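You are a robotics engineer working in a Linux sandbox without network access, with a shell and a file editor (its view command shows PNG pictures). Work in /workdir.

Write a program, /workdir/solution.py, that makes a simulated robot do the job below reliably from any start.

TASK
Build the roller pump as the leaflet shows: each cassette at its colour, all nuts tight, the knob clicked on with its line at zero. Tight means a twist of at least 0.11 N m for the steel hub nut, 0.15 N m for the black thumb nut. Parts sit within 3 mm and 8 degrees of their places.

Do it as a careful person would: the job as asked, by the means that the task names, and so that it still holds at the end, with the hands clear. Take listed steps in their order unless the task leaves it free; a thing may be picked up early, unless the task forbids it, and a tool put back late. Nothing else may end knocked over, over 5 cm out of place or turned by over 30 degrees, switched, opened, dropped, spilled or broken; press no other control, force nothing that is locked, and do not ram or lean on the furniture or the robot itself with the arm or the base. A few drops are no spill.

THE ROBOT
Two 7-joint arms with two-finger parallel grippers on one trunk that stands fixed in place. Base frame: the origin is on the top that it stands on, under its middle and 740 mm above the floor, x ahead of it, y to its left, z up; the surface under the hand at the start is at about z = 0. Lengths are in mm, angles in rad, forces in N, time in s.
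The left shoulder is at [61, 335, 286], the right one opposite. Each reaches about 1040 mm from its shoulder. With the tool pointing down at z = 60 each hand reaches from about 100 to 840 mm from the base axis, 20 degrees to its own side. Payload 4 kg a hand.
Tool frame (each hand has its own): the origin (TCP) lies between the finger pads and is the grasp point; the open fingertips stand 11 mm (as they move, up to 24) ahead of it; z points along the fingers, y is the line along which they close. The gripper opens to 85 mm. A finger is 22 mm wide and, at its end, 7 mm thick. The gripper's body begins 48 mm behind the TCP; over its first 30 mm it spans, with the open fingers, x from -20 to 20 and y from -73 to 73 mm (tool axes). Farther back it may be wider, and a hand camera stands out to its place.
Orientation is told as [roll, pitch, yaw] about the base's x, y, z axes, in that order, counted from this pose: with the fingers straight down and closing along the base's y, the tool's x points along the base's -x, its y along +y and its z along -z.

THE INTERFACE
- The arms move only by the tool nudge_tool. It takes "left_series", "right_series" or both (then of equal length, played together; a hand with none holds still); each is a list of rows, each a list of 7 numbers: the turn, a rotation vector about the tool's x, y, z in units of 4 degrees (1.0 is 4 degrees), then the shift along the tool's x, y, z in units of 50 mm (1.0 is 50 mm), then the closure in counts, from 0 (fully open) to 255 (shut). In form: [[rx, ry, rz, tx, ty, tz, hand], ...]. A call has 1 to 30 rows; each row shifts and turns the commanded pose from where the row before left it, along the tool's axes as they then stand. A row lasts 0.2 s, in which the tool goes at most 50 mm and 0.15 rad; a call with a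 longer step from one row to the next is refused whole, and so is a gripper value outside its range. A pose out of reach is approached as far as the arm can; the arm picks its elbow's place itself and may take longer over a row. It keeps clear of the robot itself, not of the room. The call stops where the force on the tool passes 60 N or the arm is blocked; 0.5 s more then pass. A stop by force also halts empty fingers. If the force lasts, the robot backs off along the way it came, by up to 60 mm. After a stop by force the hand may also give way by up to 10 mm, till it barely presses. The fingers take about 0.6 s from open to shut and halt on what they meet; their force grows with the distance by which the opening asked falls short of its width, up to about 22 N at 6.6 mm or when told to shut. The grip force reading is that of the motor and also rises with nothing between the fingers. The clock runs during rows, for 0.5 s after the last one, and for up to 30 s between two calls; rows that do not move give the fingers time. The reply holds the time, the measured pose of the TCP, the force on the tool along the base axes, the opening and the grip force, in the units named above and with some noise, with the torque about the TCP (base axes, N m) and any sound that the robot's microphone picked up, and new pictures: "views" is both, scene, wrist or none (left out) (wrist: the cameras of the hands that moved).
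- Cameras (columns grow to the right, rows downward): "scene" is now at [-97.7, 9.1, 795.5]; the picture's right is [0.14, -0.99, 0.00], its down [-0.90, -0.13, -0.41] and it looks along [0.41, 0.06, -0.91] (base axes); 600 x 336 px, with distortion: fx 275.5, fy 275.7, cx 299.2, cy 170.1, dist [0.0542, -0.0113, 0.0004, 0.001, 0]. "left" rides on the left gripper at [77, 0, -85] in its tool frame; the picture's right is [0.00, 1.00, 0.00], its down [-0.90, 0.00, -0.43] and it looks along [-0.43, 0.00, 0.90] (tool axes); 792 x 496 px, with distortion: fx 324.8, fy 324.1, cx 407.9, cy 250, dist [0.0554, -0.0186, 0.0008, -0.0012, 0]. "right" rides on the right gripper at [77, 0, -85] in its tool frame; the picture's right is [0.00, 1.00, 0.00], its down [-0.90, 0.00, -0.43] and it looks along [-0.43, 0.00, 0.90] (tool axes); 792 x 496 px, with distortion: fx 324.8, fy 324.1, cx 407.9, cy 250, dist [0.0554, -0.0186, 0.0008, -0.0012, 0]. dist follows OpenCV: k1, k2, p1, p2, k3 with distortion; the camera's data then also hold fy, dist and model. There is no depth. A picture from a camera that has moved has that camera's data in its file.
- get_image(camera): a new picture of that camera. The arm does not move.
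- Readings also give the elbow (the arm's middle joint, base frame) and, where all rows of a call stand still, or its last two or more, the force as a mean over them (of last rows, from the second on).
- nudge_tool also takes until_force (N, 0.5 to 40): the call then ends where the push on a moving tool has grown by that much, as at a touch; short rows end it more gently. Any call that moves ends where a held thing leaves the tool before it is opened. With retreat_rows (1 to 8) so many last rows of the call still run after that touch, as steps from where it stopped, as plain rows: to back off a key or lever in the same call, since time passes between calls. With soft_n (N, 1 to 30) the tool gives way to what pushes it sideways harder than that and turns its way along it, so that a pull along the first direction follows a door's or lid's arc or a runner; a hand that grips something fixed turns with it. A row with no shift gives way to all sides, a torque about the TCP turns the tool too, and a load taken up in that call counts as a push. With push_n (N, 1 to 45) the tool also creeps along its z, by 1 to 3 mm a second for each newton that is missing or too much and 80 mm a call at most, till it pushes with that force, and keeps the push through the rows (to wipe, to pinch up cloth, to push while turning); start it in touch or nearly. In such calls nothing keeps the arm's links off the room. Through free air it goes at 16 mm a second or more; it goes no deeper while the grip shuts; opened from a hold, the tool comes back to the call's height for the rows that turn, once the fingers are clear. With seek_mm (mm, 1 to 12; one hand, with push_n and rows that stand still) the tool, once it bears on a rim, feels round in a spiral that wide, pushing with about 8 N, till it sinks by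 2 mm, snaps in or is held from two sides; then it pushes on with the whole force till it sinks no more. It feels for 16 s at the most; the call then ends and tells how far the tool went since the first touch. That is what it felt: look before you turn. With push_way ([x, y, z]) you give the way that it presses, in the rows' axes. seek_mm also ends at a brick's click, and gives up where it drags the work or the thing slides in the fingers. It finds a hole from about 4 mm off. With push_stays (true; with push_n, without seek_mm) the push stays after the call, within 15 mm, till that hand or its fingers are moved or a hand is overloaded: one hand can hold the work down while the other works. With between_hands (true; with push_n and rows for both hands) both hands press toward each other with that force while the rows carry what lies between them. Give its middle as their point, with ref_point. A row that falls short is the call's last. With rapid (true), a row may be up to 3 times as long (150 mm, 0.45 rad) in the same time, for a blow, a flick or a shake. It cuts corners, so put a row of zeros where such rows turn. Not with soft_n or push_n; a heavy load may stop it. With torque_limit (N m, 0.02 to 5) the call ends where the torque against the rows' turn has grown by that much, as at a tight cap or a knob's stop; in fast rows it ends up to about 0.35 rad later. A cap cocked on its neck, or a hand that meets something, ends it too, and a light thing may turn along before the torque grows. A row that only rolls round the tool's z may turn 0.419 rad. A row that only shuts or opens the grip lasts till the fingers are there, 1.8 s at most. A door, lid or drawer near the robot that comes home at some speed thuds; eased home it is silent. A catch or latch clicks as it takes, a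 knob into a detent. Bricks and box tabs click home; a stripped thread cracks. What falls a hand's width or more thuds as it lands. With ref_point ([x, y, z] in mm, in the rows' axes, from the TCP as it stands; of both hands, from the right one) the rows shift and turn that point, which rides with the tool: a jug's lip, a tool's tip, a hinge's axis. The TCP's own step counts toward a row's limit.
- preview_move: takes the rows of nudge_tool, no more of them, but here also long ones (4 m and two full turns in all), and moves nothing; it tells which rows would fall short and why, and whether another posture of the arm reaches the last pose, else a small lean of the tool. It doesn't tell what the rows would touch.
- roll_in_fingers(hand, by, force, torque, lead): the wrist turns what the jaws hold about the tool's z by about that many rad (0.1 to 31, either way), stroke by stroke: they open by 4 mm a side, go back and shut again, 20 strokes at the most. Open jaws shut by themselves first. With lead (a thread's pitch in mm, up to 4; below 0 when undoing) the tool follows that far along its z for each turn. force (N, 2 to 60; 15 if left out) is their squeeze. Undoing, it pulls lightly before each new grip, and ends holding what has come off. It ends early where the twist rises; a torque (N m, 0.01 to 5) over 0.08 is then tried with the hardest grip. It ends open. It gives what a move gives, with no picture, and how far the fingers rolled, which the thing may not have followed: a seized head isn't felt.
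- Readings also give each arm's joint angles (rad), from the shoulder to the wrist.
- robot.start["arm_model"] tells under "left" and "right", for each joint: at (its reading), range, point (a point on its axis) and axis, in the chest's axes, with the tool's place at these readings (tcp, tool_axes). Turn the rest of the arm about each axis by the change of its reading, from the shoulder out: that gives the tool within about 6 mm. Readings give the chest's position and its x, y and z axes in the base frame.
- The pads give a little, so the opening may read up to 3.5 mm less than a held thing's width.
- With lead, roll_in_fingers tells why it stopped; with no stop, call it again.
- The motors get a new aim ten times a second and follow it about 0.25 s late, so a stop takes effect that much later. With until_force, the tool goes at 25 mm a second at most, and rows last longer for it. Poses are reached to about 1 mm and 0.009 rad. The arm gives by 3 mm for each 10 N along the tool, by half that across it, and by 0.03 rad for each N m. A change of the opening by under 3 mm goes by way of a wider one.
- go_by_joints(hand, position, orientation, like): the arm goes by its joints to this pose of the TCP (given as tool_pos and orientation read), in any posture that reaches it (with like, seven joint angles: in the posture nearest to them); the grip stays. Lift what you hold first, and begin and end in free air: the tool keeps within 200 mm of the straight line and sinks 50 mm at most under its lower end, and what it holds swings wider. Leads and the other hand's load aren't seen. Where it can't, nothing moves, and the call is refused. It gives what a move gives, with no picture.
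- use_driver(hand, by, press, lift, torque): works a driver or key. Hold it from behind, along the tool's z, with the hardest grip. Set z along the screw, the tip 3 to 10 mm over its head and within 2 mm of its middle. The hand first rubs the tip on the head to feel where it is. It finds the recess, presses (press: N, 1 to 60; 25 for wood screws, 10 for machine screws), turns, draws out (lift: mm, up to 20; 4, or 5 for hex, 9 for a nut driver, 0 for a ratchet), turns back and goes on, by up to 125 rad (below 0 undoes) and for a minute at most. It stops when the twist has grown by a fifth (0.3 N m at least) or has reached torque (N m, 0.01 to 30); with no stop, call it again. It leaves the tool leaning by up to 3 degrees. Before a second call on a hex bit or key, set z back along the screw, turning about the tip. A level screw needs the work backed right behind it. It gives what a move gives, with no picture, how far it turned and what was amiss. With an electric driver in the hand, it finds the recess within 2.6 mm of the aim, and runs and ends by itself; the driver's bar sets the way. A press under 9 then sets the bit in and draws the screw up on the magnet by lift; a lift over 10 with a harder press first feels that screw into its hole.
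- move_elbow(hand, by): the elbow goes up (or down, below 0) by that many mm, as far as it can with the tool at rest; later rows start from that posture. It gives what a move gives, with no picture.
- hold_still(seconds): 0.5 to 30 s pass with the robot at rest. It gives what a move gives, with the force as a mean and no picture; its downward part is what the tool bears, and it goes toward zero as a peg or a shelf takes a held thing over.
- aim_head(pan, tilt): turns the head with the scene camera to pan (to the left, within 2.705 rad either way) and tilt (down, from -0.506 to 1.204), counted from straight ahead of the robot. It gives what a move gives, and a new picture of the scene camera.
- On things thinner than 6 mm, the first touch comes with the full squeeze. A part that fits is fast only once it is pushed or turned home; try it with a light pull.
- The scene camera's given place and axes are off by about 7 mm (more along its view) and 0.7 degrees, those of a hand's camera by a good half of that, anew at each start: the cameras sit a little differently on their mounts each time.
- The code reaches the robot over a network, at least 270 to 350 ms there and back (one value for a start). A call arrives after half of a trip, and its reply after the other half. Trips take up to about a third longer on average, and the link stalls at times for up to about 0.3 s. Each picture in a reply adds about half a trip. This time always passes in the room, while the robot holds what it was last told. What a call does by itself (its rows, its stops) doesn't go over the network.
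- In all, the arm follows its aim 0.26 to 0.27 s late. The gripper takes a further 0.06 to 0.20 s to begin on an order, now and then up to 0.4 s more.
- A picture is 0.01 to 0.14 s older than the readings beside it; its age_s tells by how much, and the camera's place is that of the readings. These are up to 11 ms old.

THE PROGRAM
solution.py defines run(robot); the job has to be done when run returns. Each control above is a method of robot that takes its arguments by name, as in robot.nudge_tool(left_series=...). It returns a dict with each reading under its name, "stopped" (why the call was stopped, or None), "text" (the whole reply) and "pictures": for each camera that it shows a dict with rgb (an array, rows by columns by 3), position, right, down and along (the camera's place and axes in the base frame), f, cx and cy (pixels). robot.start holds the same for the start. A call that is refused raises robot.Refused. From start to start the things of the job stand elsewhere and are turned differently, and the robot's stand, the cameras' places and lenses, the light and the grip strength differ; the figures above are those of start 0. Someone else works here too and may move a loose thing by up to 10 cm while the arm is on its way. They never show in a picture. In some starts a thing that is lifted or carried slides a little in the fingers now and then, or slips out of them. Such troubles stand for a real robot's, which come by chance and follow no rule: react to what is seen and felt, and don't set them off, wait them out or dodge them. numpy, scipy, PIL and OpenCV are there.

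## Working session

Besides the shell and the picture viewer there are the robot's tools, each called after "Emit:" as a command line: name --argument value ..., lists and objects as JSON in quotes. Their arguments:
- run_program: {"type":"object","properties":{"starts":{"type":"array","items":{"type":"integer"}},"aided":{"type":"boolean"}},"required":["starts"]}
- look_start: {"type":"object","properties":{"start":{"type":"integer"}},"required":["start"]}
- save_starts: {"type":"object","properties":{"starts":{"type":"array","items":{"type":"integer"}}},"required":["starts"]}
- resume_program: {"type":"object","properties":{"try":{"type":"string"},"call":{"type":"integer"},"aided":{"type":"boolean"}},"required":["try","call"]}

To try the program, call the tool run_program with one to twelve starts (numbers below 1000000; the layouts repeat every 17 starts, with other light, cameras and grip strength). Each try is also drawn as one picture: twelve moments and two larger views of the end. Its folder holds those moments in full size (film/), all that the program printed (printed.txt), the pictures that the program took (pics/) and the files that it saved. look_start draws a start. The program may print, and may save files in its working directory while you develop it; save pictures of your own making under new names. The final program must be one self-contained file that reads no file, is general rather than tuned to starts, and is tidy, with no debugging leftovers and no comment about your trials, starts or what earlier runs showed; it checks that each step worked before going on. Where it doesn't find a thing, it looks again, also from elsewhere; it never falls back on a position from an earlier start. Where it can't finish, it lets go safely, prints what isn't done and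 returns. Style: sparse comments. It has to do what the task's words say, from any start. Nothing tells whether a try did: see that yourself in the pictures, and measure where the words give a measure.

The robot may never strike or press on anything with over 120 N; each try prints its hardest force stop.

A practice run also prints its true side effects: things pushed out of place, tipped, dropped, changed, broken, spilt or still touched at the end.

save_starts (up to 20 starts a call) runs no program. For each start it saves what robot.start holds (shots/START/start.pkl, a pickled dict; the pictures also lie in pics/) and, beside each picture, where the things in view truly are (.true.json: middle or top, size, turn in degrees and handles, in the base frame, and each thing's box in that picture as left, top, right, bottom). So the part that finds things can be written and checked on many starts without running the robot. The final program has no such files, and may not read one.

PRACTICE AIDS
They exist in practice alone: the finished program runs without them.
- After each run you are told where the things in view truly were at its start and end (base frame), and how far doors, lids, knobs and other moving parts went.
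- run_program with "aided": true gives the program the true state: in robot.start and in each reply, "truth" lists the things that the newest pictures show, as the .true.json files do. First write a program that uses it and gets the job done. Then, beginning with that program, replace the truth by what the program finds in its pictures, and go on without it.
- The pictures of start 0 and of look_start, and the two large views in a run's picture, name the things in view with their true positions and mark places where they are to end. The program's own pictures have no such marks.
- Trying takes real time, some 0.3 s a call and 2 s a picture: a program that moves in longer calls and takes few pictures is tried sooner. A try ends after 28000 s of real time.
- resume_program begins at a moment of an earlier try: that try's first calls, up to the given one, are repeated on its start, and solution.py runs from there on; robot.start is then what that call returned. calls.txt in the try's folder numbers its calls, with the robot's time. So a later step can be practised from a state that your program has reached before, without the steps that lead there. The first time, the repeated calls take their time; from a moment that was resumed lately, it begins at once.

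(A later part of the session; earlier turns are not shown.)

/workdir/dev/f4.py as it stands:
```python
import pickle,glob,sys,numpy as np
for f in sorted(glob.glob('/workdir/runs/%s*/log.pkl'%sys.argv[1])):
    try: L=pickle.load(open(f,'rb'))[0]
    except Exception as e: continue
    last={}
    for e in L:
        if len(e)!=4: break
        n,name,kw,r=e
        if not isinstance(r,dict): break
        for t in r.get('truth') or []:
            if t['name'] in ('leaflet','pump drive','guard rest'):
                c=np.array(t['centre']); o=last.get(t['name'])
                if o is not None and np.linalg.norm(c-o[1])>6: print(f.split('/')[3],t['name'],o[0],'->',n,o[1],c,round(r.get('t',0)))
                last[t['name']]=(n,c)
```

```bash
cd /workdir/dev; ls; md5sum final_v1.py ../solution.py; python f4.py 032
```

```text
a1.py
a10.py
a11.py
a2.py
a3.py
a4.py
a5.py
a6.py
a7.py
a8.py
a9.py
b1.py
b10.py
b11.py
b2.py
b3.py
b4.py
b5.py
b6.py
b7.py
b8.py
b9.py
build.sh
c1.py
cal006.pkl
cal1.py
cal2.py
calcache.pkl
cases.pkl
d1.py
d2.py
d3.py
d4.py
d5.py
data.py
dbg.txt
dev_tail.py
dev_truth.py
e1.py
e2.py
e3.py
e4.py
ed.py
ex1.py
ex2.py
ex3.py
ex4.py
ex5.py
f1.py
f2.py
f3.py
f4.py
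f5.py
f6.py
f7.py
final.sh
final_v1.py
fk.py
layouts.pkl
leaf_err.pkl
leaf_err2.pkl
lib0.py
lib1.py
m1.py
m2.py
m3.py
m4.py
m5.py
m6.py
m7.py
meas1.py
meas2.py
mock.py
mont.py
moves.pkl
old
old13
old15
old18
old20
old22
old32
old_p6_job.txt
p0_head.py
p1_vision.py
p2_parts.py
p3_arm.py
p4_search.py
p5_plan.py
p6_job.py
prof.py
s1.py
s2.py
s3.py
s4.py
s5.py
s6.py
t_edge.py
t_edge2.py
t_fk.py
t_geo.py
t_geo2.py
t_geo3.py
t_hand.py
t_id.py
t_leaf.py
t_leaf2.py
t_leaf3.py
t_leaf4.py
t_leaf5.py
t_lie.py
t_link.py
t_link2.py
t_plan.py
t_r.py
t_riv.py
t_stat.py
t_sus.py
t_tab.py
t_tab2.py
t_why.py
v1.py
v2.py
vis0.py
x1.py
x10.py
x11.py
x12.py
x13.py
x2.py
x3.py
x4.py
x5.py
x6.py
x7.py
x8.py
x9.py
c1581937d23e774c8b737dc62f3b1324  final_v1.py
168aceb6b22bc128df3ef9d85840df99  ../solution.py
032_start533 leaflet 94 -> 95 [ 506. -212.  133.] [ 516. -220.  133.] 229
032_start533 leaflet 95 -> 96 [ 516. -220.  133.] [ 532. -213.  133.] 230
032_start534 leaflet 41 -> 42 [547. 103. 133.] [568. 111. 133.] 129
032_start534 leaflet 42 -> 43 [568. 111. 133.] [583.  95. 133.] 130
```

```bash
cd /workdir/dev; cat f5.py; cat x10.py; cat ../runs/032_start533/dbg.txt | head -150
```

```text
import pickle,glob,sys,numpy as np
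np.set_printoptions(precision=2,suppress=True,linewidth=200)
L=pickle.load(open(glob.glob('/workdir/runs/%s*/log.pkl'%sys.argv[1])[0],'rb'))[0]
h=sys.argv[2]
for n,name,kw,r in L:
    if int(sys.argv[3])<=n<=int(sys.argv[4]):
        T={t['name']:t for t in r.get('truth') or []}; t=T.get(sys.argv[5] if len(sys.argv)>5 else 'leaflet')
        print(n,name,len(kw.get(h+'_series',[])),r.get('t'),np.round(r[h+'_tool_pos']),np.round(r[h+'_orientation'],2),np.array(r[h+'_force']),np.array(r[h+'_joint angles']),np.round(r[h+'_elbow']),r.get('heard'),t and (t['centre'],t.get('turn',t.get('yaw')),t.get('tilt')),(r['stopped'] or '')[:50])


def true_state(arm, kind, near):
    c = [x for x in arm.reply.get('truth') or [] if KIND_OF.get(x['name']) is kind]
    c.sort(key=lambda x: norm(np.subtract(x['centre'][:2], near[:2])))
    return c and (c[0]['centre'], c[0]['tilt'])


def experiment(robot):
    job = Job(robot)
    job.persist(job.survey)
    bench = job.bench
    rng = np.random.default_rng(int(robot.start['right_tool_pos'][0] * 10))
    checkpoint(job, 'surveyed')
    order = [ROLLER, HUB_NUT, ROLLER, KNOB, THUMB_NUT]
    k0 = int(rng.integers(5))
    fixed = cKDTree(np.vstack([bench.drive.out(block((-92, 58), (-80, 80), (-DECK, 0), 2)),
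                               bench.leaflet.out(block((2, 192), (-211, 211), (0, 4), 2))]))

    def gap(p): return fixed.query(p.points)[0].min()
    result = []
    inspect = job.inspect

    def told(guess):
        inspect(guess)
        dbg('   truth', true_state(job.last_arm, guess.kind.upright, guess.pose.pos))
    job.inspect = told

    def mend():
        for _ in range(8):
            if bench.missing():
                job.find_missing(3)
                if bench.missing(): raise Stuck('not found')
            odd = [p for p in bench.loose if p.kind not in KINDS or (p.kind.upright is STATE.get('kind') and min(gap(p), 99) < 12)]
            if not odd: return
            if not any(chain(map(job.bring_out, odd + bench.beside(odd[0])), map(job.slide_out, odd))): raise Trouble('no hand can')
        raise Stuck('rounds')

    def step():
        for arm in job.arms:
            if arm.load: job.set_down(arm)
        mend()


    def tip(kind):
        grasp = best_first(g for p in bench.loose if p.kind is kind for g in bench.mountings(p)[:1])[0]
        arm = grasp.arm
        job.pick(grasp)
        held = Grasp(0, arm, Part(kind, arm.pose * arm.load.pose), arm.load.width, arm.load.pose.inverse())
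        spot = next(bench.free_places(held)).pos
        for yaw in rng.permutation(AROUND):
            goal = Pose(spot + rng.uniform(65, 90) * UP, attitude(yaw) @ turn([0, 1.35, 0]))
            if (clearance(goal, 85, bench.obstacles(arm)) > 15 and arm.spare_reach(goal) > 20
                    and abs(arm.twist(goal) - np.pi) < 2.2 and bench.route(arm, goal)[1] < 1):
                job.go(arm, goal)
                break
        arm.jaws(arm.width + 14)
        arm.load = None
        job.get_clear(arm)
        job.find_missing(3)

    def stage(part):
        others = cKDTree(np.vstack([p.points for p in bench.loose if p is not part] + [bench.rest.out(REST_BODY)]))
        for attempt in range(40):
            where = rng.choice(['drive', 'drive', 'leaflet'])
            if where == 'drive':
                way = bench.drive.axes @ about_z(rng.uniform(0, TAU))[0]
                at = bench.drive.out([-17, 0, 0]) + 150 * way
            else:
                side = rng.choice([-1, 1])
                way, at = side * bench.leaflet.axes[:, 1], bench.leaflet.out([rng.uniform(20, 170), side * 260, 0])
            there, stop = Part(part.kind, Pose.level(*at[:2], 0, rng.uniform(0, TAU))), rng.uniform(2.5, 4.5)
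            for _ in range(12):
                there.pose = Pose(there.pose.pos - (gap(there) - stop) * way, there.pose.axes)
            if others.query(there.points)[0].min() < 30: continue
            for g in bench.supposing(part, there.pose, bench.movings)[:6]:
                if min(clearance((there.pose * g.tool).raised(z), g.width, bench.obstacles(g.arm, part)) for z in (10, 25, 50, 90)) > 2 and bench.room(g.arm, g.goal, g.width, SPREAD, bench.obstacles(g.arm, part)) > 0 and bench.can_carry(g, there.pose):
                    dbg('STAGING', where, there.pose.pos, stop)
                    job.pick(g)
                    job.set_down(g.arm, there.pose)
                    return where
        return None

    for kind in (order * 3)[k0:]:
        if STATE['t'] > 600: break
        STATE['kind'] = kind
        where = lie = None
        try:
            if rng.random() < 0.65: tip(kind)
            parts = sorted((p for p in bench.loose if p.kind.upright is kind), key=lambda p: (p.kind in KINDS, p.kind in KINDS and -min(len(bench.mountings(p)), 1)))
            if parts:
                lie = kind.lies.index(parts[0].kind)
                where = stage(parts[0])
                dbg('STAGED', kind.name, lie, where, [round(gap(p), 1) for p in bench.loose if p.kind.upright is kind])
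        except (Trouble, robot.Refused) as e:
            dbg('trouble in setup', e)
            job.get_clear(job.last_arm)
        t1 = STATE['t']
        try:
            job.persist(step)
            result.append('%s%s %s %.0fs' % (kind.name, lie, where, STATE['t'] - t1))
            checkpoint(job, 'mended %d' % len(result))
        except Stuck as e:
            result.append('%s%s %s STUCK %s' % (kind.name, lie, where, e))
            break
    say(result)
    job.withdraw()
   <1 move_elbow> left hand out of reach, approached as far as the arm can: row 1
   <3 move_elbow> left hand out of reach, approached as far as the arm can: row 1
   <4 move_elbow> right hand out of reach, approached as far as the arm can: row 1
   <6 move_elbow> right hand out of reach, approached as far as the arm can: row 1
[23 60] leaflet score 0.84
[23 60] leaflet edges 0.47 [ 2. -6.  0.]
[36 95] calibrated [-4.6  -0.95 -0.    1.33  2.67 -2.21 -0.    0.   -0.   -2.79  0.63  1.77 -0.01 -0.    0.  ] 0.98
[36 95] calibrated [-4.58 -0.95 -0.    1.77  2.58 -1.63 -0.01  0.   -0.01 -2.54 -0.12  2.   -0.01 -0.   -0.  ] 0.99
[36 95] leaflet score 0.84
[36 95] leaflet edges 0.67 [-2. -4.  0.]
[36 95] CHECKPOINT surveyed
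[36 95] STAGING drive [268.32 -55.13   0.  ] 2.68
[36 95] pick hub nut 0 [401.76 116.77  -0.  ] right -10.98 24 [ 6.21 23.18] 236.06
[39 123] sight [-0.02  0.01 -0.  ] 0.00 0.64 0.90
[41 125] close [-0.33  0.06 -0.  ] 0.00 0.91
[46 132] shut 25.00 [-0.11 -0.05  0.17] [-0.08  0.13  0.65]
[46 132] held [ 2.8  -0.17 29.38] [-0.01  0.01 -0.06] [ 0.   -0.24  0.  ] 0.82
[50 141] in hand [-0.02  0.02 -0.07] [ 0.   -0.38  0.  ] 0.93
   <52 nudge_tool> stopped in row 7 (right hand): the force on the tool changed by as much as was asked; the commanded pose now lies on the row's line, as far along as the tool got
[52 144] set down [268.32 -55.13   0.  ] [ 0.12  0.7  -0.03] [0.5 0.8 0.7]
[54 147] STAGED hub nut 0 drive [np.float64(3.4)]
[54 147] pick hub nut 0 [268.4  -54.41   0.  ] right -10.28 24 [-23.93  -1.87] 149.81
[56 151] sight [ 0.2  -0.21 -0.  ] 0.00 0.56 0.46
[58 154] close [-0.1   0.27 -0.  ] 0.00 0.81
[62 159] shut 24.90 [ 0.34 -0.11 -0.47] [-0.03  0.02 -0.17]
[62 159] held [ 3.04 -0.08 28.76] [-0.07  0.02  0.04] [ 0.   -0.65  0.  ] 0.88
[66 165] in hand [-0.03 -0.02  0.22] [ 0.   -0.54  0.  ] 0.84
   <68 nudge_tool> stopped in row 7 (right hand): the force on the tool changed by as much as was asked; the commanded pose now lies on the row's line, as far along as the tool got
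[68 169] set down [355.    2.5   0. ] [-0.03  0.49 -0.01] [0.  1.1 0.7]
[70 172] CHECKPOINT mended 1
[70 172] pick roller 0 [263.88  72.91  -0.  ] left 10.48 14.70 [ 0. -0.] 173.41
[73 181] sight [0.03 0.34 0.  ] -0.00 0.72 0.78
[75 184] close [ 0.02 -0.06 -0.  ] -0.00 0.01
[75 184] trouble in setup the roller is not where it was
[80 192] suspect roller [334.93 143.68   0.  ]
[84 200]   upright 0.75 0.82
[84 200] inspected roller roller 0 [334.74 143.82   0.  ] -0.01 0.80 0.82 True
[84 200]    truth ([335.0, 144.0, 9.0], 0)
[84 200] CHECKPOINT mended 2
[84 200] STAGING leaflet [ 447.41 -438.59    0.  ] 4.06
[84 200] pick knob 0 [430.15 211.92   0.  ] right -3.43 26 [23.99 -0.84] 320.25
[87 214] sight [-0.07  0.25  0.  ] 0.17 0.63 0.89
[89 216] close [ 0.04 -0.03 -0.  ] -0.45 0.72
[93 222] shut 25.80 [ 0.71  0.22 -0.07] [0.08 0.36 0.75]
[93 222] held [ 6.5   0.01 30.3 ] [ 0.22 -0.06 -0.3 ] [0.06 1.21 0.14] 0.94
[97 231] in hand [0.01 0.01 0.04] [0.   0.2  0.01] 0.93
   <99 nudge_tool> stopped in row 8 (right hand): the force on the tool changed by as much as was asked; the commanded pose now lies on the row's line, as far along as the tool got
[99 235] set down [ 447.41 -438.59    0.  ] [-0.57  0.62  0.14] [-1.   0.1  0.9]
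[101 238] STAGED knob 0 leaflet [np.float64(3.5)]
[101 238] slide knob right [ 446.88 -447.6    40.01] [ 34.91 -35.79   0.  ]
   <104 nudge_tool> stopped in row 5 (right hand): the force on the tool changed by as much as was asked; the commanded pose now lies on the row's line, as far along as the tool got
[105 277] slid [ 34.72 -29.2  -11.91] [-0.1 -1.2  0.3]
[110 286] inspected knob knob 1 [ 474.75 -463.18    0.  ] -174.81 0.11 0.00 False
[110 286]    truth ([451.0, -440.0, 9.0], 0)
[112 290] suspect knob [ 451.63 -440.07   -0.  ]
[116 300]   upright 0.67 0.89
[116 300] inspected knob knob 0 [ 450.88 -440.46    0.  ] -91.35 0.77 0.89 True
[116 300]    truth ([451.0, -440.0, 9.0], 0)
[116 300] slide knob right [ 450.88 -450.07   40.01] [ 34.91 -35.79   0.  ]
   <119 nudge_tool> stopped in row 5 (right hand): the force on the tool changed by as much as was asked; the commanded pose now lies on the row's line, as far along as the tool got
[120 338] slid [ 35.02 -28.13 -12.71] [ 0.5 -0.1 -0.4]
[125 347] inspected knob knob 1 [ 478.37 -465.58   -0.  ] -174.21 0.12 0.00 False
[125 347]    truth ([454.0, -441.0, 9.0], 0)
[127 352] suspect knob [ 455.13 -441.06   -0.  ]
[131 360]   upright 0.62 0.99
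[131 360] inspected knob knob 0 [ 454.41 -441.18   -0.  ] -91.81 0.75 0.99 True
[131 360]    truth ([454.0, -441.0, 9.0], 0)
[131 360] slide knob right [ 454.42 -450.79   40.01] [ 34.91 -35.79   0.  ]
   <134 nudge_tool> stopped in row 6 (right hand): the force on the tool changed by as much as was asked; the commanded pose now lies on the row's line, as far along as the tool got
[135 399] slid [ 35.78 -29.11 -11.81] [ 0.6 -0.5 -0.6]
[140 409] inspected knob knob 1 [ 479.25 -464.92    0.  ] -174.93 0.11 0.00 False
[140 409]    truth ([455.0, -440.0, 9.0], 0)
[142 413] suspect knob [ 455.62 -440.03    0.  ]
[146 421]   upright 0.63 0.99
[146 421] inspected knob knob 0 [ 455.07 -440.      0.  ] -91.42 0.72 0.99 True
[146 421]    truth ([455.0, -440.0, 9.0], 0)
[146 421] slide knob right [ 455.07 -449.62   40.01] [ 34.91 -35.79   0.  ]
   <149 nudge_tool> stopped in row 5 (right hand): the force on the tool changed by as much as was asked; the commanded pose now lies on the row's line, as far along as the tool got
[150 460] slid [ 35.03 -28.88 -12.21] [ 0.2 -0.2  0.3]
[155 470] inspected knob knob 1 [ 488.46 -463.6     0.  ] -154.09 0.13 0.00 False
[155 470]    truth ([113.0, -441.0, 13.0], 90)
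[157 474] suspect knob [ 115.67 -442.07    0.  ]
[161 482] inspected knob knob 1 [ 112.62 -441.51    0.  ] -86.60 0.78 0.64 True
[161 482]    truth ([113.0, -441.0, 13.0], 90)
[161 482] pick knob 1 [ 112.62 -441.51    0.  ] right 21.10 26 [35.94  2.14] 188.35
[163 486] sight [ 0.16  0.56 -0.  ] -0.34 0.77 0.60
[165 489] close [ 0.01  0.15 -0.  ] -0.20 0.95
[168 494] shut 25.10 [-0.68  0.3   0.75] [ 0.2  -0.19  0.22]
[168 494] held [ 2.59  0.06 31.78] [ 0.4   0.02 -0.34] [0.22 1.27 0.3 ] 0.98
   <171 move_elbow> right hand out of reach, approached as far as the arm can: row 1
   <173 move_elbow> right hand out of reach, approached as far as the arm can: row 1
   <175 move_elbow> right hand out of reach, approached as far as the arm can: row 1
   <177 move_elbow> right hand out of reach, approached as far as the arm can: row 1
   <180 nudge_tool> stopped in row 8 (right hand): the force on the tool changed by as much as was asked; the commanded pose now lies on the row's line, as far along as the tool got
[180 515] set down [ 130.  -597.5    9. ] [-0.9   0.93 -1.  ] [ 0.7  1.1 -0.7]
   <182 move_elbow> right hand out of reach, approached as far as the arm can: row 1
[187 530] inspected knob knob 2 [ 139.19 -590.48   -0.  ] 0.00 0.88 0.91 True
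[187 530]    truth ([139.0, -590.0, 9.0], 180)
[187 530] pick knob 2 [ 139.19 -590.48   -0.  ] right 20.65 26 [-13.5   23.38] 108.44
[189 541] sight [ 0.08  0.12 -0.  ] 0.00 0.79 0.38
[191 544] close [ 0.21  0.22 -0.  ] 0.00 0.69
[194 548] shut 25.30 [ 0.09 -0.32  0.68] [-0.01  0.2   0.71]
[194 548] held [ 3.8  -0.6  29.59] [-0.08 -0.01 -0.  ] [-0.   -0.23 -0.  ] 0.67
   <197 move_elbow> right hand out of reach, approached as far as the arm can: row 1
   <199 move_elbow> right hand out of reach, approached as far as the arm can: row 1
   <201 move_elbow> right hand out of reach, approached as far as the arm can: row 1
   <204 move_elbow> right hand out of reach, approached as far as the arm can: row 1
   <208 nudge_tool> stopped in row 7 (right hand): the force on the tool changed by as much as was asked; the commanded pose now lies on the row's line, as far along as the tool got
[208 572] set down [ 105.  -622.5   12.9] [-0.12  0.49  0.22] [-0.6 -0.4  0.1]
[214 586] inspected knob knob 1 [  96.01 -622.37    0.  ] 0.53 0.73 0.45 True
[214 586]    truth ([96.0, -622.0, 13.0], 90)
[214 586] pick knob 1 [  96.01 -622.37    0.  ] right 20.41 26 [-0.34 36.  ] 128.25
[216 592] sight [-1.94 -0.14 -0.  ] -0.17 0.72 0.43
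[218 594] close [-0.15  0.04 -0.  ] -0.51 0.95
[221 600] shut 25.00 [-1.08  0.01  0.93] [ 0.14 -0.15 -0.06]
[221 600] held [ 2.24 -0.03 31.94] [-0.14  0.01  0.2 ] [-0.08  0.39 -0.11] 0.97
   <227 nudge_tool> stopped in row 9 (right hand): the force on the tool changed by as much as was asked; the commanded pose now lies on the row's line, as far along as the tool got
[227 611] set down [  80.  -647.5    9. ] [-0.13 -0.32 -2.  ] [-0.2  0.5  0.8]
[233 624]   upright 0.62 0.94
[233 624] inspected knob knob 0 [  67.38 -648.47   -0.  ] 138.41 0.85 0.94 True
[233 624]    truth ([67.0, -648.0, 9.0], 0)
[233 624] CHECKPOINT mended 3
['hub nut0 drive 25s', 'rollerNone None 11s', 'knob0 leaflet 386s']
   <235 move_elbow> right hand out of reach, approached as far as the arm can: row 1
cpu 318.24168945
```

```bash
cd /workdir/dev; wc -l p*.py; cat p0_head.py p3_arm.py
```

```text
    97 p0_head.py
   263 p1_vision.py
   336 p2_parts.py
   243 p3_arm.py
   283 p4_search.py
   353 p5_plan.py
   570 p6_job.py
     5 prof.py
  2150 total
"""Builds the roller pump in the order of its leaflet."""
from contextlib import suppress
from copy import copy
from functools import cached_property
from itertools import accumulate, chain, islice, product

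import cv2
import numpy as np
from scipy.spatial import cKDTree
from scipy.spatial.transform import Rotation

TAU = 2 * np.pi
UP = np.array([0.0, 0.0, 1.0])
FLIP = np.diag([-1.0, 1.0, -1.0])
UPPER_ARM, FOREARM, WRIST = 421.0, 314.5, 310.0
CAM_AT = np.array([77.0, 0.0, -85.0])
CAM_TILT = np.radians(25.5)
CAM_AXES = np.array([[0, 1, 0], [-np.cos(CAM_TILT), 0, -np.sin(CAM_TILT)],
                     [-np.sin(CAM_TILT), 0, np.cos(CAM_TILT)]]).T


# ---------------------------------------------------------------- geometry

def norm(v):
    return float(np.linalg.norm(v))


def turn(vector):
    return Rotation.from_rotvec(vector).as_matrix()


def turn_of(matrix):
    axis = (matrix - matrix.T)[[2, 0, 1], [1, 2, 0]] / 2
    sine = norm(axis)
    return np.arctan2(sine, (matrix.trace() - 1) / 2) * (axis / sine if sine else UP)


def about_z(angle):
    c, s = np.cos(angle), np.sin(angle)
    return np.array([[c, -s, 0], [s, c, 0], [0, 0, 1.0]])


def wrap(angle, period=TAU):
    return (angle + period / 2) % period - period / 2


def attitude(yaw, lean=(0.0, 0.0)):
    """Tool axes: fingers down, turned by yaw, then leant about a level axis."""
    return turn([lean[0], lean[1], 0]) @ about_z(yaw) @ FLIP


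def yaw_and_lean(axes):
    pivot = np.cross(-UP, axes[:, 2])
    lean = pivot * np.arctan2(norm(pivot), -axes[2, 2]) / max(norm(pivot), 1e-9)
    level = turn(-lean) @ axes @ FLIP
    return np.arctan2(level[1, 0], level[0, 0]), lean[:2]


def tip_reach(width):
    """How far the fingertips stand ahead of the TCP at this opening."""
    return 11.2 + 0.925 * (np.sqrt(57.15 ** 2 - (width / 2 - 4.9) ** 2) - 43.0)


class Pose:
    def __init__(self, pos, axes=None):
        self.pos = np.array(pos, float)
        self.axes = np.eye(3) if axes is None else axes

    @classmethod
    def level(cls, x, y, z, yaw):
        return cls([x, y, z], about_z(yaw))

    @property
    def yaw(self):
        return np.arctan2(self.axes[1, 0], self.axes[0, 0])

    def __mul__(self, other):
        return Pose(self.out(other.pos), self.axes @ other.axes)

    def inverse(self):
        return Pose(-self.axes.T @ self.pos, self.axes.T)

    def out(self, points):
        return np.asarray(points, float) @ self.axes.T + self.pos

    def into(self, points):
        return (np.asarray(points, float) - self.pos) @ self.axes

    def raised(self, by):
        return Pose(self.pos + by * UP, self.axes)

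    def lifted(self, z):
        return self.raised(max(0.0, z - self.pos[2]))

    def backed(self, by):
        return Pose(self.out([0, 0, -by]), self.axes)


# ---------------------------------------------------------------- arms

class Trouble(Exception):
    """A step did not work, and may be tried again."""


class Stuck(Exception):
    """The job cannot go on."""


class Linkage:
    """An arm's joints, and how its controller moves them."""
    SWING, SLIGHT_SWING = 110.0, 50.0

    def __init__(self, model, chest):
        self.zero, self.hinges, self.limits = (np.array(model[key]) for key in ('at', 'axis', 'range'))
        self.pivots = np.add(chest, [*model['point'], model['tcp']])
        self.tool_axes = np.transpose(model['tool_axes'])

    def place(self, joints):
        """The places of the joints, the tool's pose, and how that changes with each joint."""
        turns = np.array(list(accumulate(turn(self.hinges * (joints - self.zero)[:, None]), np.matmul)))
        links, axes = (np.einsum('ijk,ik->ij', turns, v) for v in (np.diff(self.pivots, axis=0), self.hinges))
        points = np.cumsum([self.pivots[0], *links], 0)
        rates = np.hstack([np.cross(axes, points[7] - points[:7]) / 1000, axes]).T
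        return points, Pose(points[7], turns[-1] @ self.tool_axes), rates

    def swing(self, joints):
        """How far the elbow stands to the side of the line from shoulder to wrist."""
        points = self.place(joints)[0][:, :2]
        (x, y), (u, v) = points[[3, 5]] - points[0]
        return abs(x * v - y * u) / np.hypot(u, v)

    def follow(self, joints, pose):
        for share in (0.5, *[1] * 8):
            _, tool, rates = self.place(joints)
            miss = np.r_[(pose.pos - tool.pos) / 1000, turn_of(pose.axes @ tool.axes.T)]
            step = share * rates.T @ np.linalg.solve(rates @ rates.T + 1e-5 * np.eye(6), miss)
            joints = joints + step / max(1, np.abs(step).max() / 0.25)
            if share == 1 and np.abs(step).max() < 0.15:
                break
        return joints

    def elbow_lifted(self, joints):
        for _ in range(15):
            if self.swing(joints) < self.SLIGHT_SWING:
                break
            idle = 0.1 * np.linalg.svd(self.place(joints)[2])[2][-1]
            joints = max(joints + idle, joints - idle, key=lambda other: self.place(other)[0][3, 2])
        return joints

    def foresee(self, joints, poses):
        """The joints at each pose, and whether the elbow has to be lifted before it."""
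        for pose in poses:
            ahead = self.follow(joints, pose)
            swung = self.swing(ahead) > self.SWING
            joints = self.follow(self.elbow_lifted(joints), pose) if swung else ahead
            yield joints, swung

    def strain(self, joints, room):
        """0 for an easy posture, over 1 with a joint at its end, over 2 with a link too near the room."""
        shoulder, elbow, wrist = self.place(joints)[0][1:6:2]
        links = np.vstack([np.linspace(shoulder, elbow, 7)[3:], np.linspace(elbow, wrist, 7)[1:]])
        spare = min((joints - self.limits[:, 0]).min(), (self.limits[:, 1] - joints).min())
        wound = np.abs(joints[::2]) - [2.5, 2.1, 2.1, 2.7]
        return max(0.0, 0.03 - joints[1], wound.max(), (spare < 0.01) * min(1.9, 1.1 - spare),
                   (70 - room.query(links)[0].min()) / 9)


class Arm:
    def __init__(self, robot, name):
        self.robot, self.name = robot, name
        self.side = 1 if name == 'left' else -1
        start = robot.start
        self.linkage = Linkage(start['arm_model'][name], start['chest position'])
        self.shoulder = np.array([*self.linkage.pivots[0, :2], self.linkage.pivots[1, 2]])
        self.camera = Camera()
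        self.closure, self.load, self.heard = 0, None, ''
        self.note(start)
        self.parking = self.at(0, 470, 400, 150)
        self.column = np.vstack([column(*self.shoulder[:2], 47, 0, 210, 10),
                                 column(*self.shoulder[:2], 62, 220, 345, 14)])
        self.easy_joints = np.array([0, 0.38, 0, 1.09, 0, 1.67, -0.52 * self.side])

    @property
    def parked(self):
        return norm(self.pose.pos - self.parking.pos) < 15

    @property
    def flipped(self):
        """Whether the wrist is turned the wrong way round."""
        return self.joints[5] < 0 and abs(self.joints[4]) > 1.6

    @property
    def wound(self):
        """Whether the shoulder or the wrist is."""
        return self.joints[1] < -0.1 or abs(self.joints[2]) > 1.9 or self.flipped

    @property
    def haven(self):
        """The parking place, with the roll that it has now if the wrist is flipped."""
        return self.at(0, 470, 400, np.degrees(self.twist(self.pose))) if self.flipped else self.parking

    def parked_links(self):
        joints = self.linkage.place(self.joints if self.parked else self.easy_joints)[0][1::2]
        spine = np.vstack([np.linspace(a, b, 16) for a, b in zip(joints, joints[1:])])
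        return (spine[:, None] + 46 * np.vstack([np.eye(3), -np.eye(3), CORNERS / np.sqrt(3)])).reshape(-1, 3)

    def note(self, reply):
        self.reply = reply
        self.pose = tool_pose(reply, self.name)
        self.width = reply[self.name + '_width']
        self.force = np.array(reply.get(self.name + '_mean force', reply[self.name + '_force']))
        self.joints = np.array(reply[self.name + '_joint angles'])
        self.heard += f" {reply.get('heard') or ''}".rstrip()
        return reply

    def azimuth(self, pose):
        x, y, _ = pose.backed(WRIST).pos - self.shoulder
        return np.arctan2(y, x)

    def twist(self, pose):
        """The wrist's roll at a pose: pi is the middle of its range, 0 and two pi its ends."""
        return (self.azimuth(pose) - yaw_and_lean(pose.axes)[0]) % TAU

    def bends(self, pose):
        """How far the upper arm leans outward at a pose with the elbow up, and how far the wrist is bent."""
        reach = pose.backed(WRIST).pos - self.shoulder
        distance = min(max(norm(reach), 150), 730)
        lean = (np.arctan2(norm(reach[:2]), reach[2])
                - np.arccos((UPPER_ARM ** 2 + distance ** 2 - FOREARM ** 2) / (2 * UPPER_ARM * distance)))
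        forearm = reach - UPPER_ARM * about_z(self.azimuth(pose)) @ [np.sin(lean), 0, np.cos(lean)]
        return lean, np.arccos(np.clip(forearm @ pose.axes[:, 2] / norm(forearm), -1, 1))

    def spare_reach(self, pose):
        distance = norm(pose.backed(WRIST).pos - self.shoulder)
        return min(distance - 250, 718 - distance, 200 * (1.95 - self.bends(pose)[1]))

    def at(self, azimuth, radius, z, twist):
        """An upright pose round the arm's own base; angles in degrees."""
        x, y, _ = self.shoulder + about_z(np.radians(azimuth)) @ [radius, 0, 0]
        return Pose([x, y, z], attitude(np.radians(azimuth - twist)))

    def track(self, stops, step=45.0):
        """Poses a row apart along straight legs, with the wrist kept off its ends."""
        here = self.pose
        felt = np.pi if self.flipped else np.pi + self.side * self.joints[6]
        twist = felt + wrap(self.twist(here) - felt)
        poses = []
        for stop in stops:
            goal = self.twist(stop)
            if norm(turn_of(here.axes.T @ stop.axes)) < 0.2 and norm(stop.pos - here.pos) < 150:
                goal = twist + wrap(goal - twist)
            leans = [yaw_and_lean(p.axes)[1] for p in (here, stop)]

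            def between(t):
                pose = Pose(here.pos + t * (stop.pos - here.pos), attitude(0, leans[0] + t * (leans[1] - leans[0])))
                return Pose(pose.pos, pose.axes @ about_z(twist + t * (goal - twist) - self.azimuth(pose)))

            count = max(1, int(np.ceil(norm(stop.pos - here.pos) / step)))
            while True:
                leg = [between(t) for t in np.linspace(0, 1, count + 1)]
                worst = max(norm(turn_of(a.axes.T @ b.axes)) for a, b in zip(leg, leg[1:]))
                if worst <= 0.145 or count > 150:
                    break
                count = int(count * worst / 0.14) + 1
            poses += leg[1:]
            here, twist = stop, goal
        return poses

    def suppose(self, stops):
        """For a copy of the arm: takes it as moved through the stops, and gives its joints on the way."""
        postures = [self.joints, *(joints for joints, _ in self.linkage.foresee(self.joints, self.track(stops)))]
        self.pose, self.joints = [self.pose, *stops][-1], postures[-1]
        return postures

    def rows(self, poses):
        return [[*(turn_of(a.axes.T @ b.axes) / np.radians(4)).tolist(), *(a.into(b.pos) / 50).tolist(), self.closure]
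                for a, b in zip([self.pose] + poses, poses)]

    def still(self, count=1):
        return [[0.0] * 6 + [self.closure]] * count

    def play(self, rows, **options):
        for first in range(0, len(rows), 30):
            reply = self.note(self.robot.nudge_tool(**{self.name + '_series': rows[first:first + 30]}, **options))
            if reply['stopped']:
                break
        return reply['stopped']

    def calm_rows(self, poses):
        """How many poses can be run through in one go; near the wrist's end the elbow is hard to foresee."""
        for count, (joints, swung) in enumerate(self.linkage.foresee(self.joints, poses[:30])):
            if swung or (count >= 6 and abs(joints[6]) > 2.7):
                return count
        return min(30, len(poses))

    def move(self, *stops, step=45.0):
        """Goes through the stops, and halts to lift the elbow wherever that would swing out."""
        poses = self.track(stops, step)
        while poses:
            count = self.calm_rows(poses)
            if not count:
                self.lift_elbow()
                count = max(1, self.calm_rows(poses))
            stopped, aim = self.play(self.rows(poses[:count])), poses[count - 1]
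            if stopped:
                raise Trouble(f'the {self.name} hand was stopped: {stopped}')
            if norm(self.pose.pos - aim.pos) > 12 or norm(turn_of(self.pose.axes.T @ aim.axes)) > 0.15:
                raise Trouble(f'the {self.name} hand fell short of its aim')
            poses = poses[count:]

    def lift_elbow(self):
        self.note(self.robot.move_elbow(hand=self.name, by=100))

    def unwind(self):
        yaw = float(yaw_and_lean(self.parking.axes)[0])
        with suppress(self.robot.Refused):
            self.note(self.robot.go_by_joints(hand=self.name, position=self.parking.pos.tolist(),
                                              orientation=[0, 0, yaw], like=self.easy_joints.tolist()))

    def feel(self, goal, force, step=4.0):
        """Goes toward goal and tells whether it touched something."""
        return bool(self.play(self.rows(self.track([goal], step)), until_force=force))

    def settle(self, goal, within=0.5, tries=4):
        for _ in range(tries):
            miss = self.pose.into(goal.pos)
            if norm(miss * [1, 1, 0.4]) < within and norm(turn_of(self.pose.axes.T @ goal.axes)) < 0.008:
                break
            self.move(goal)

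    def aim_jaws(self, width):
        self.closure = float(np.clip(round((85 - width) * 3), 0, 255))

    def jaws(self, width):
        self.aim_jaws(width)
        self.play(self.still())

    def look(self):
        self.play(self.still(), views='wrist')
        return View(self.reply, self.name, self.camera)
```

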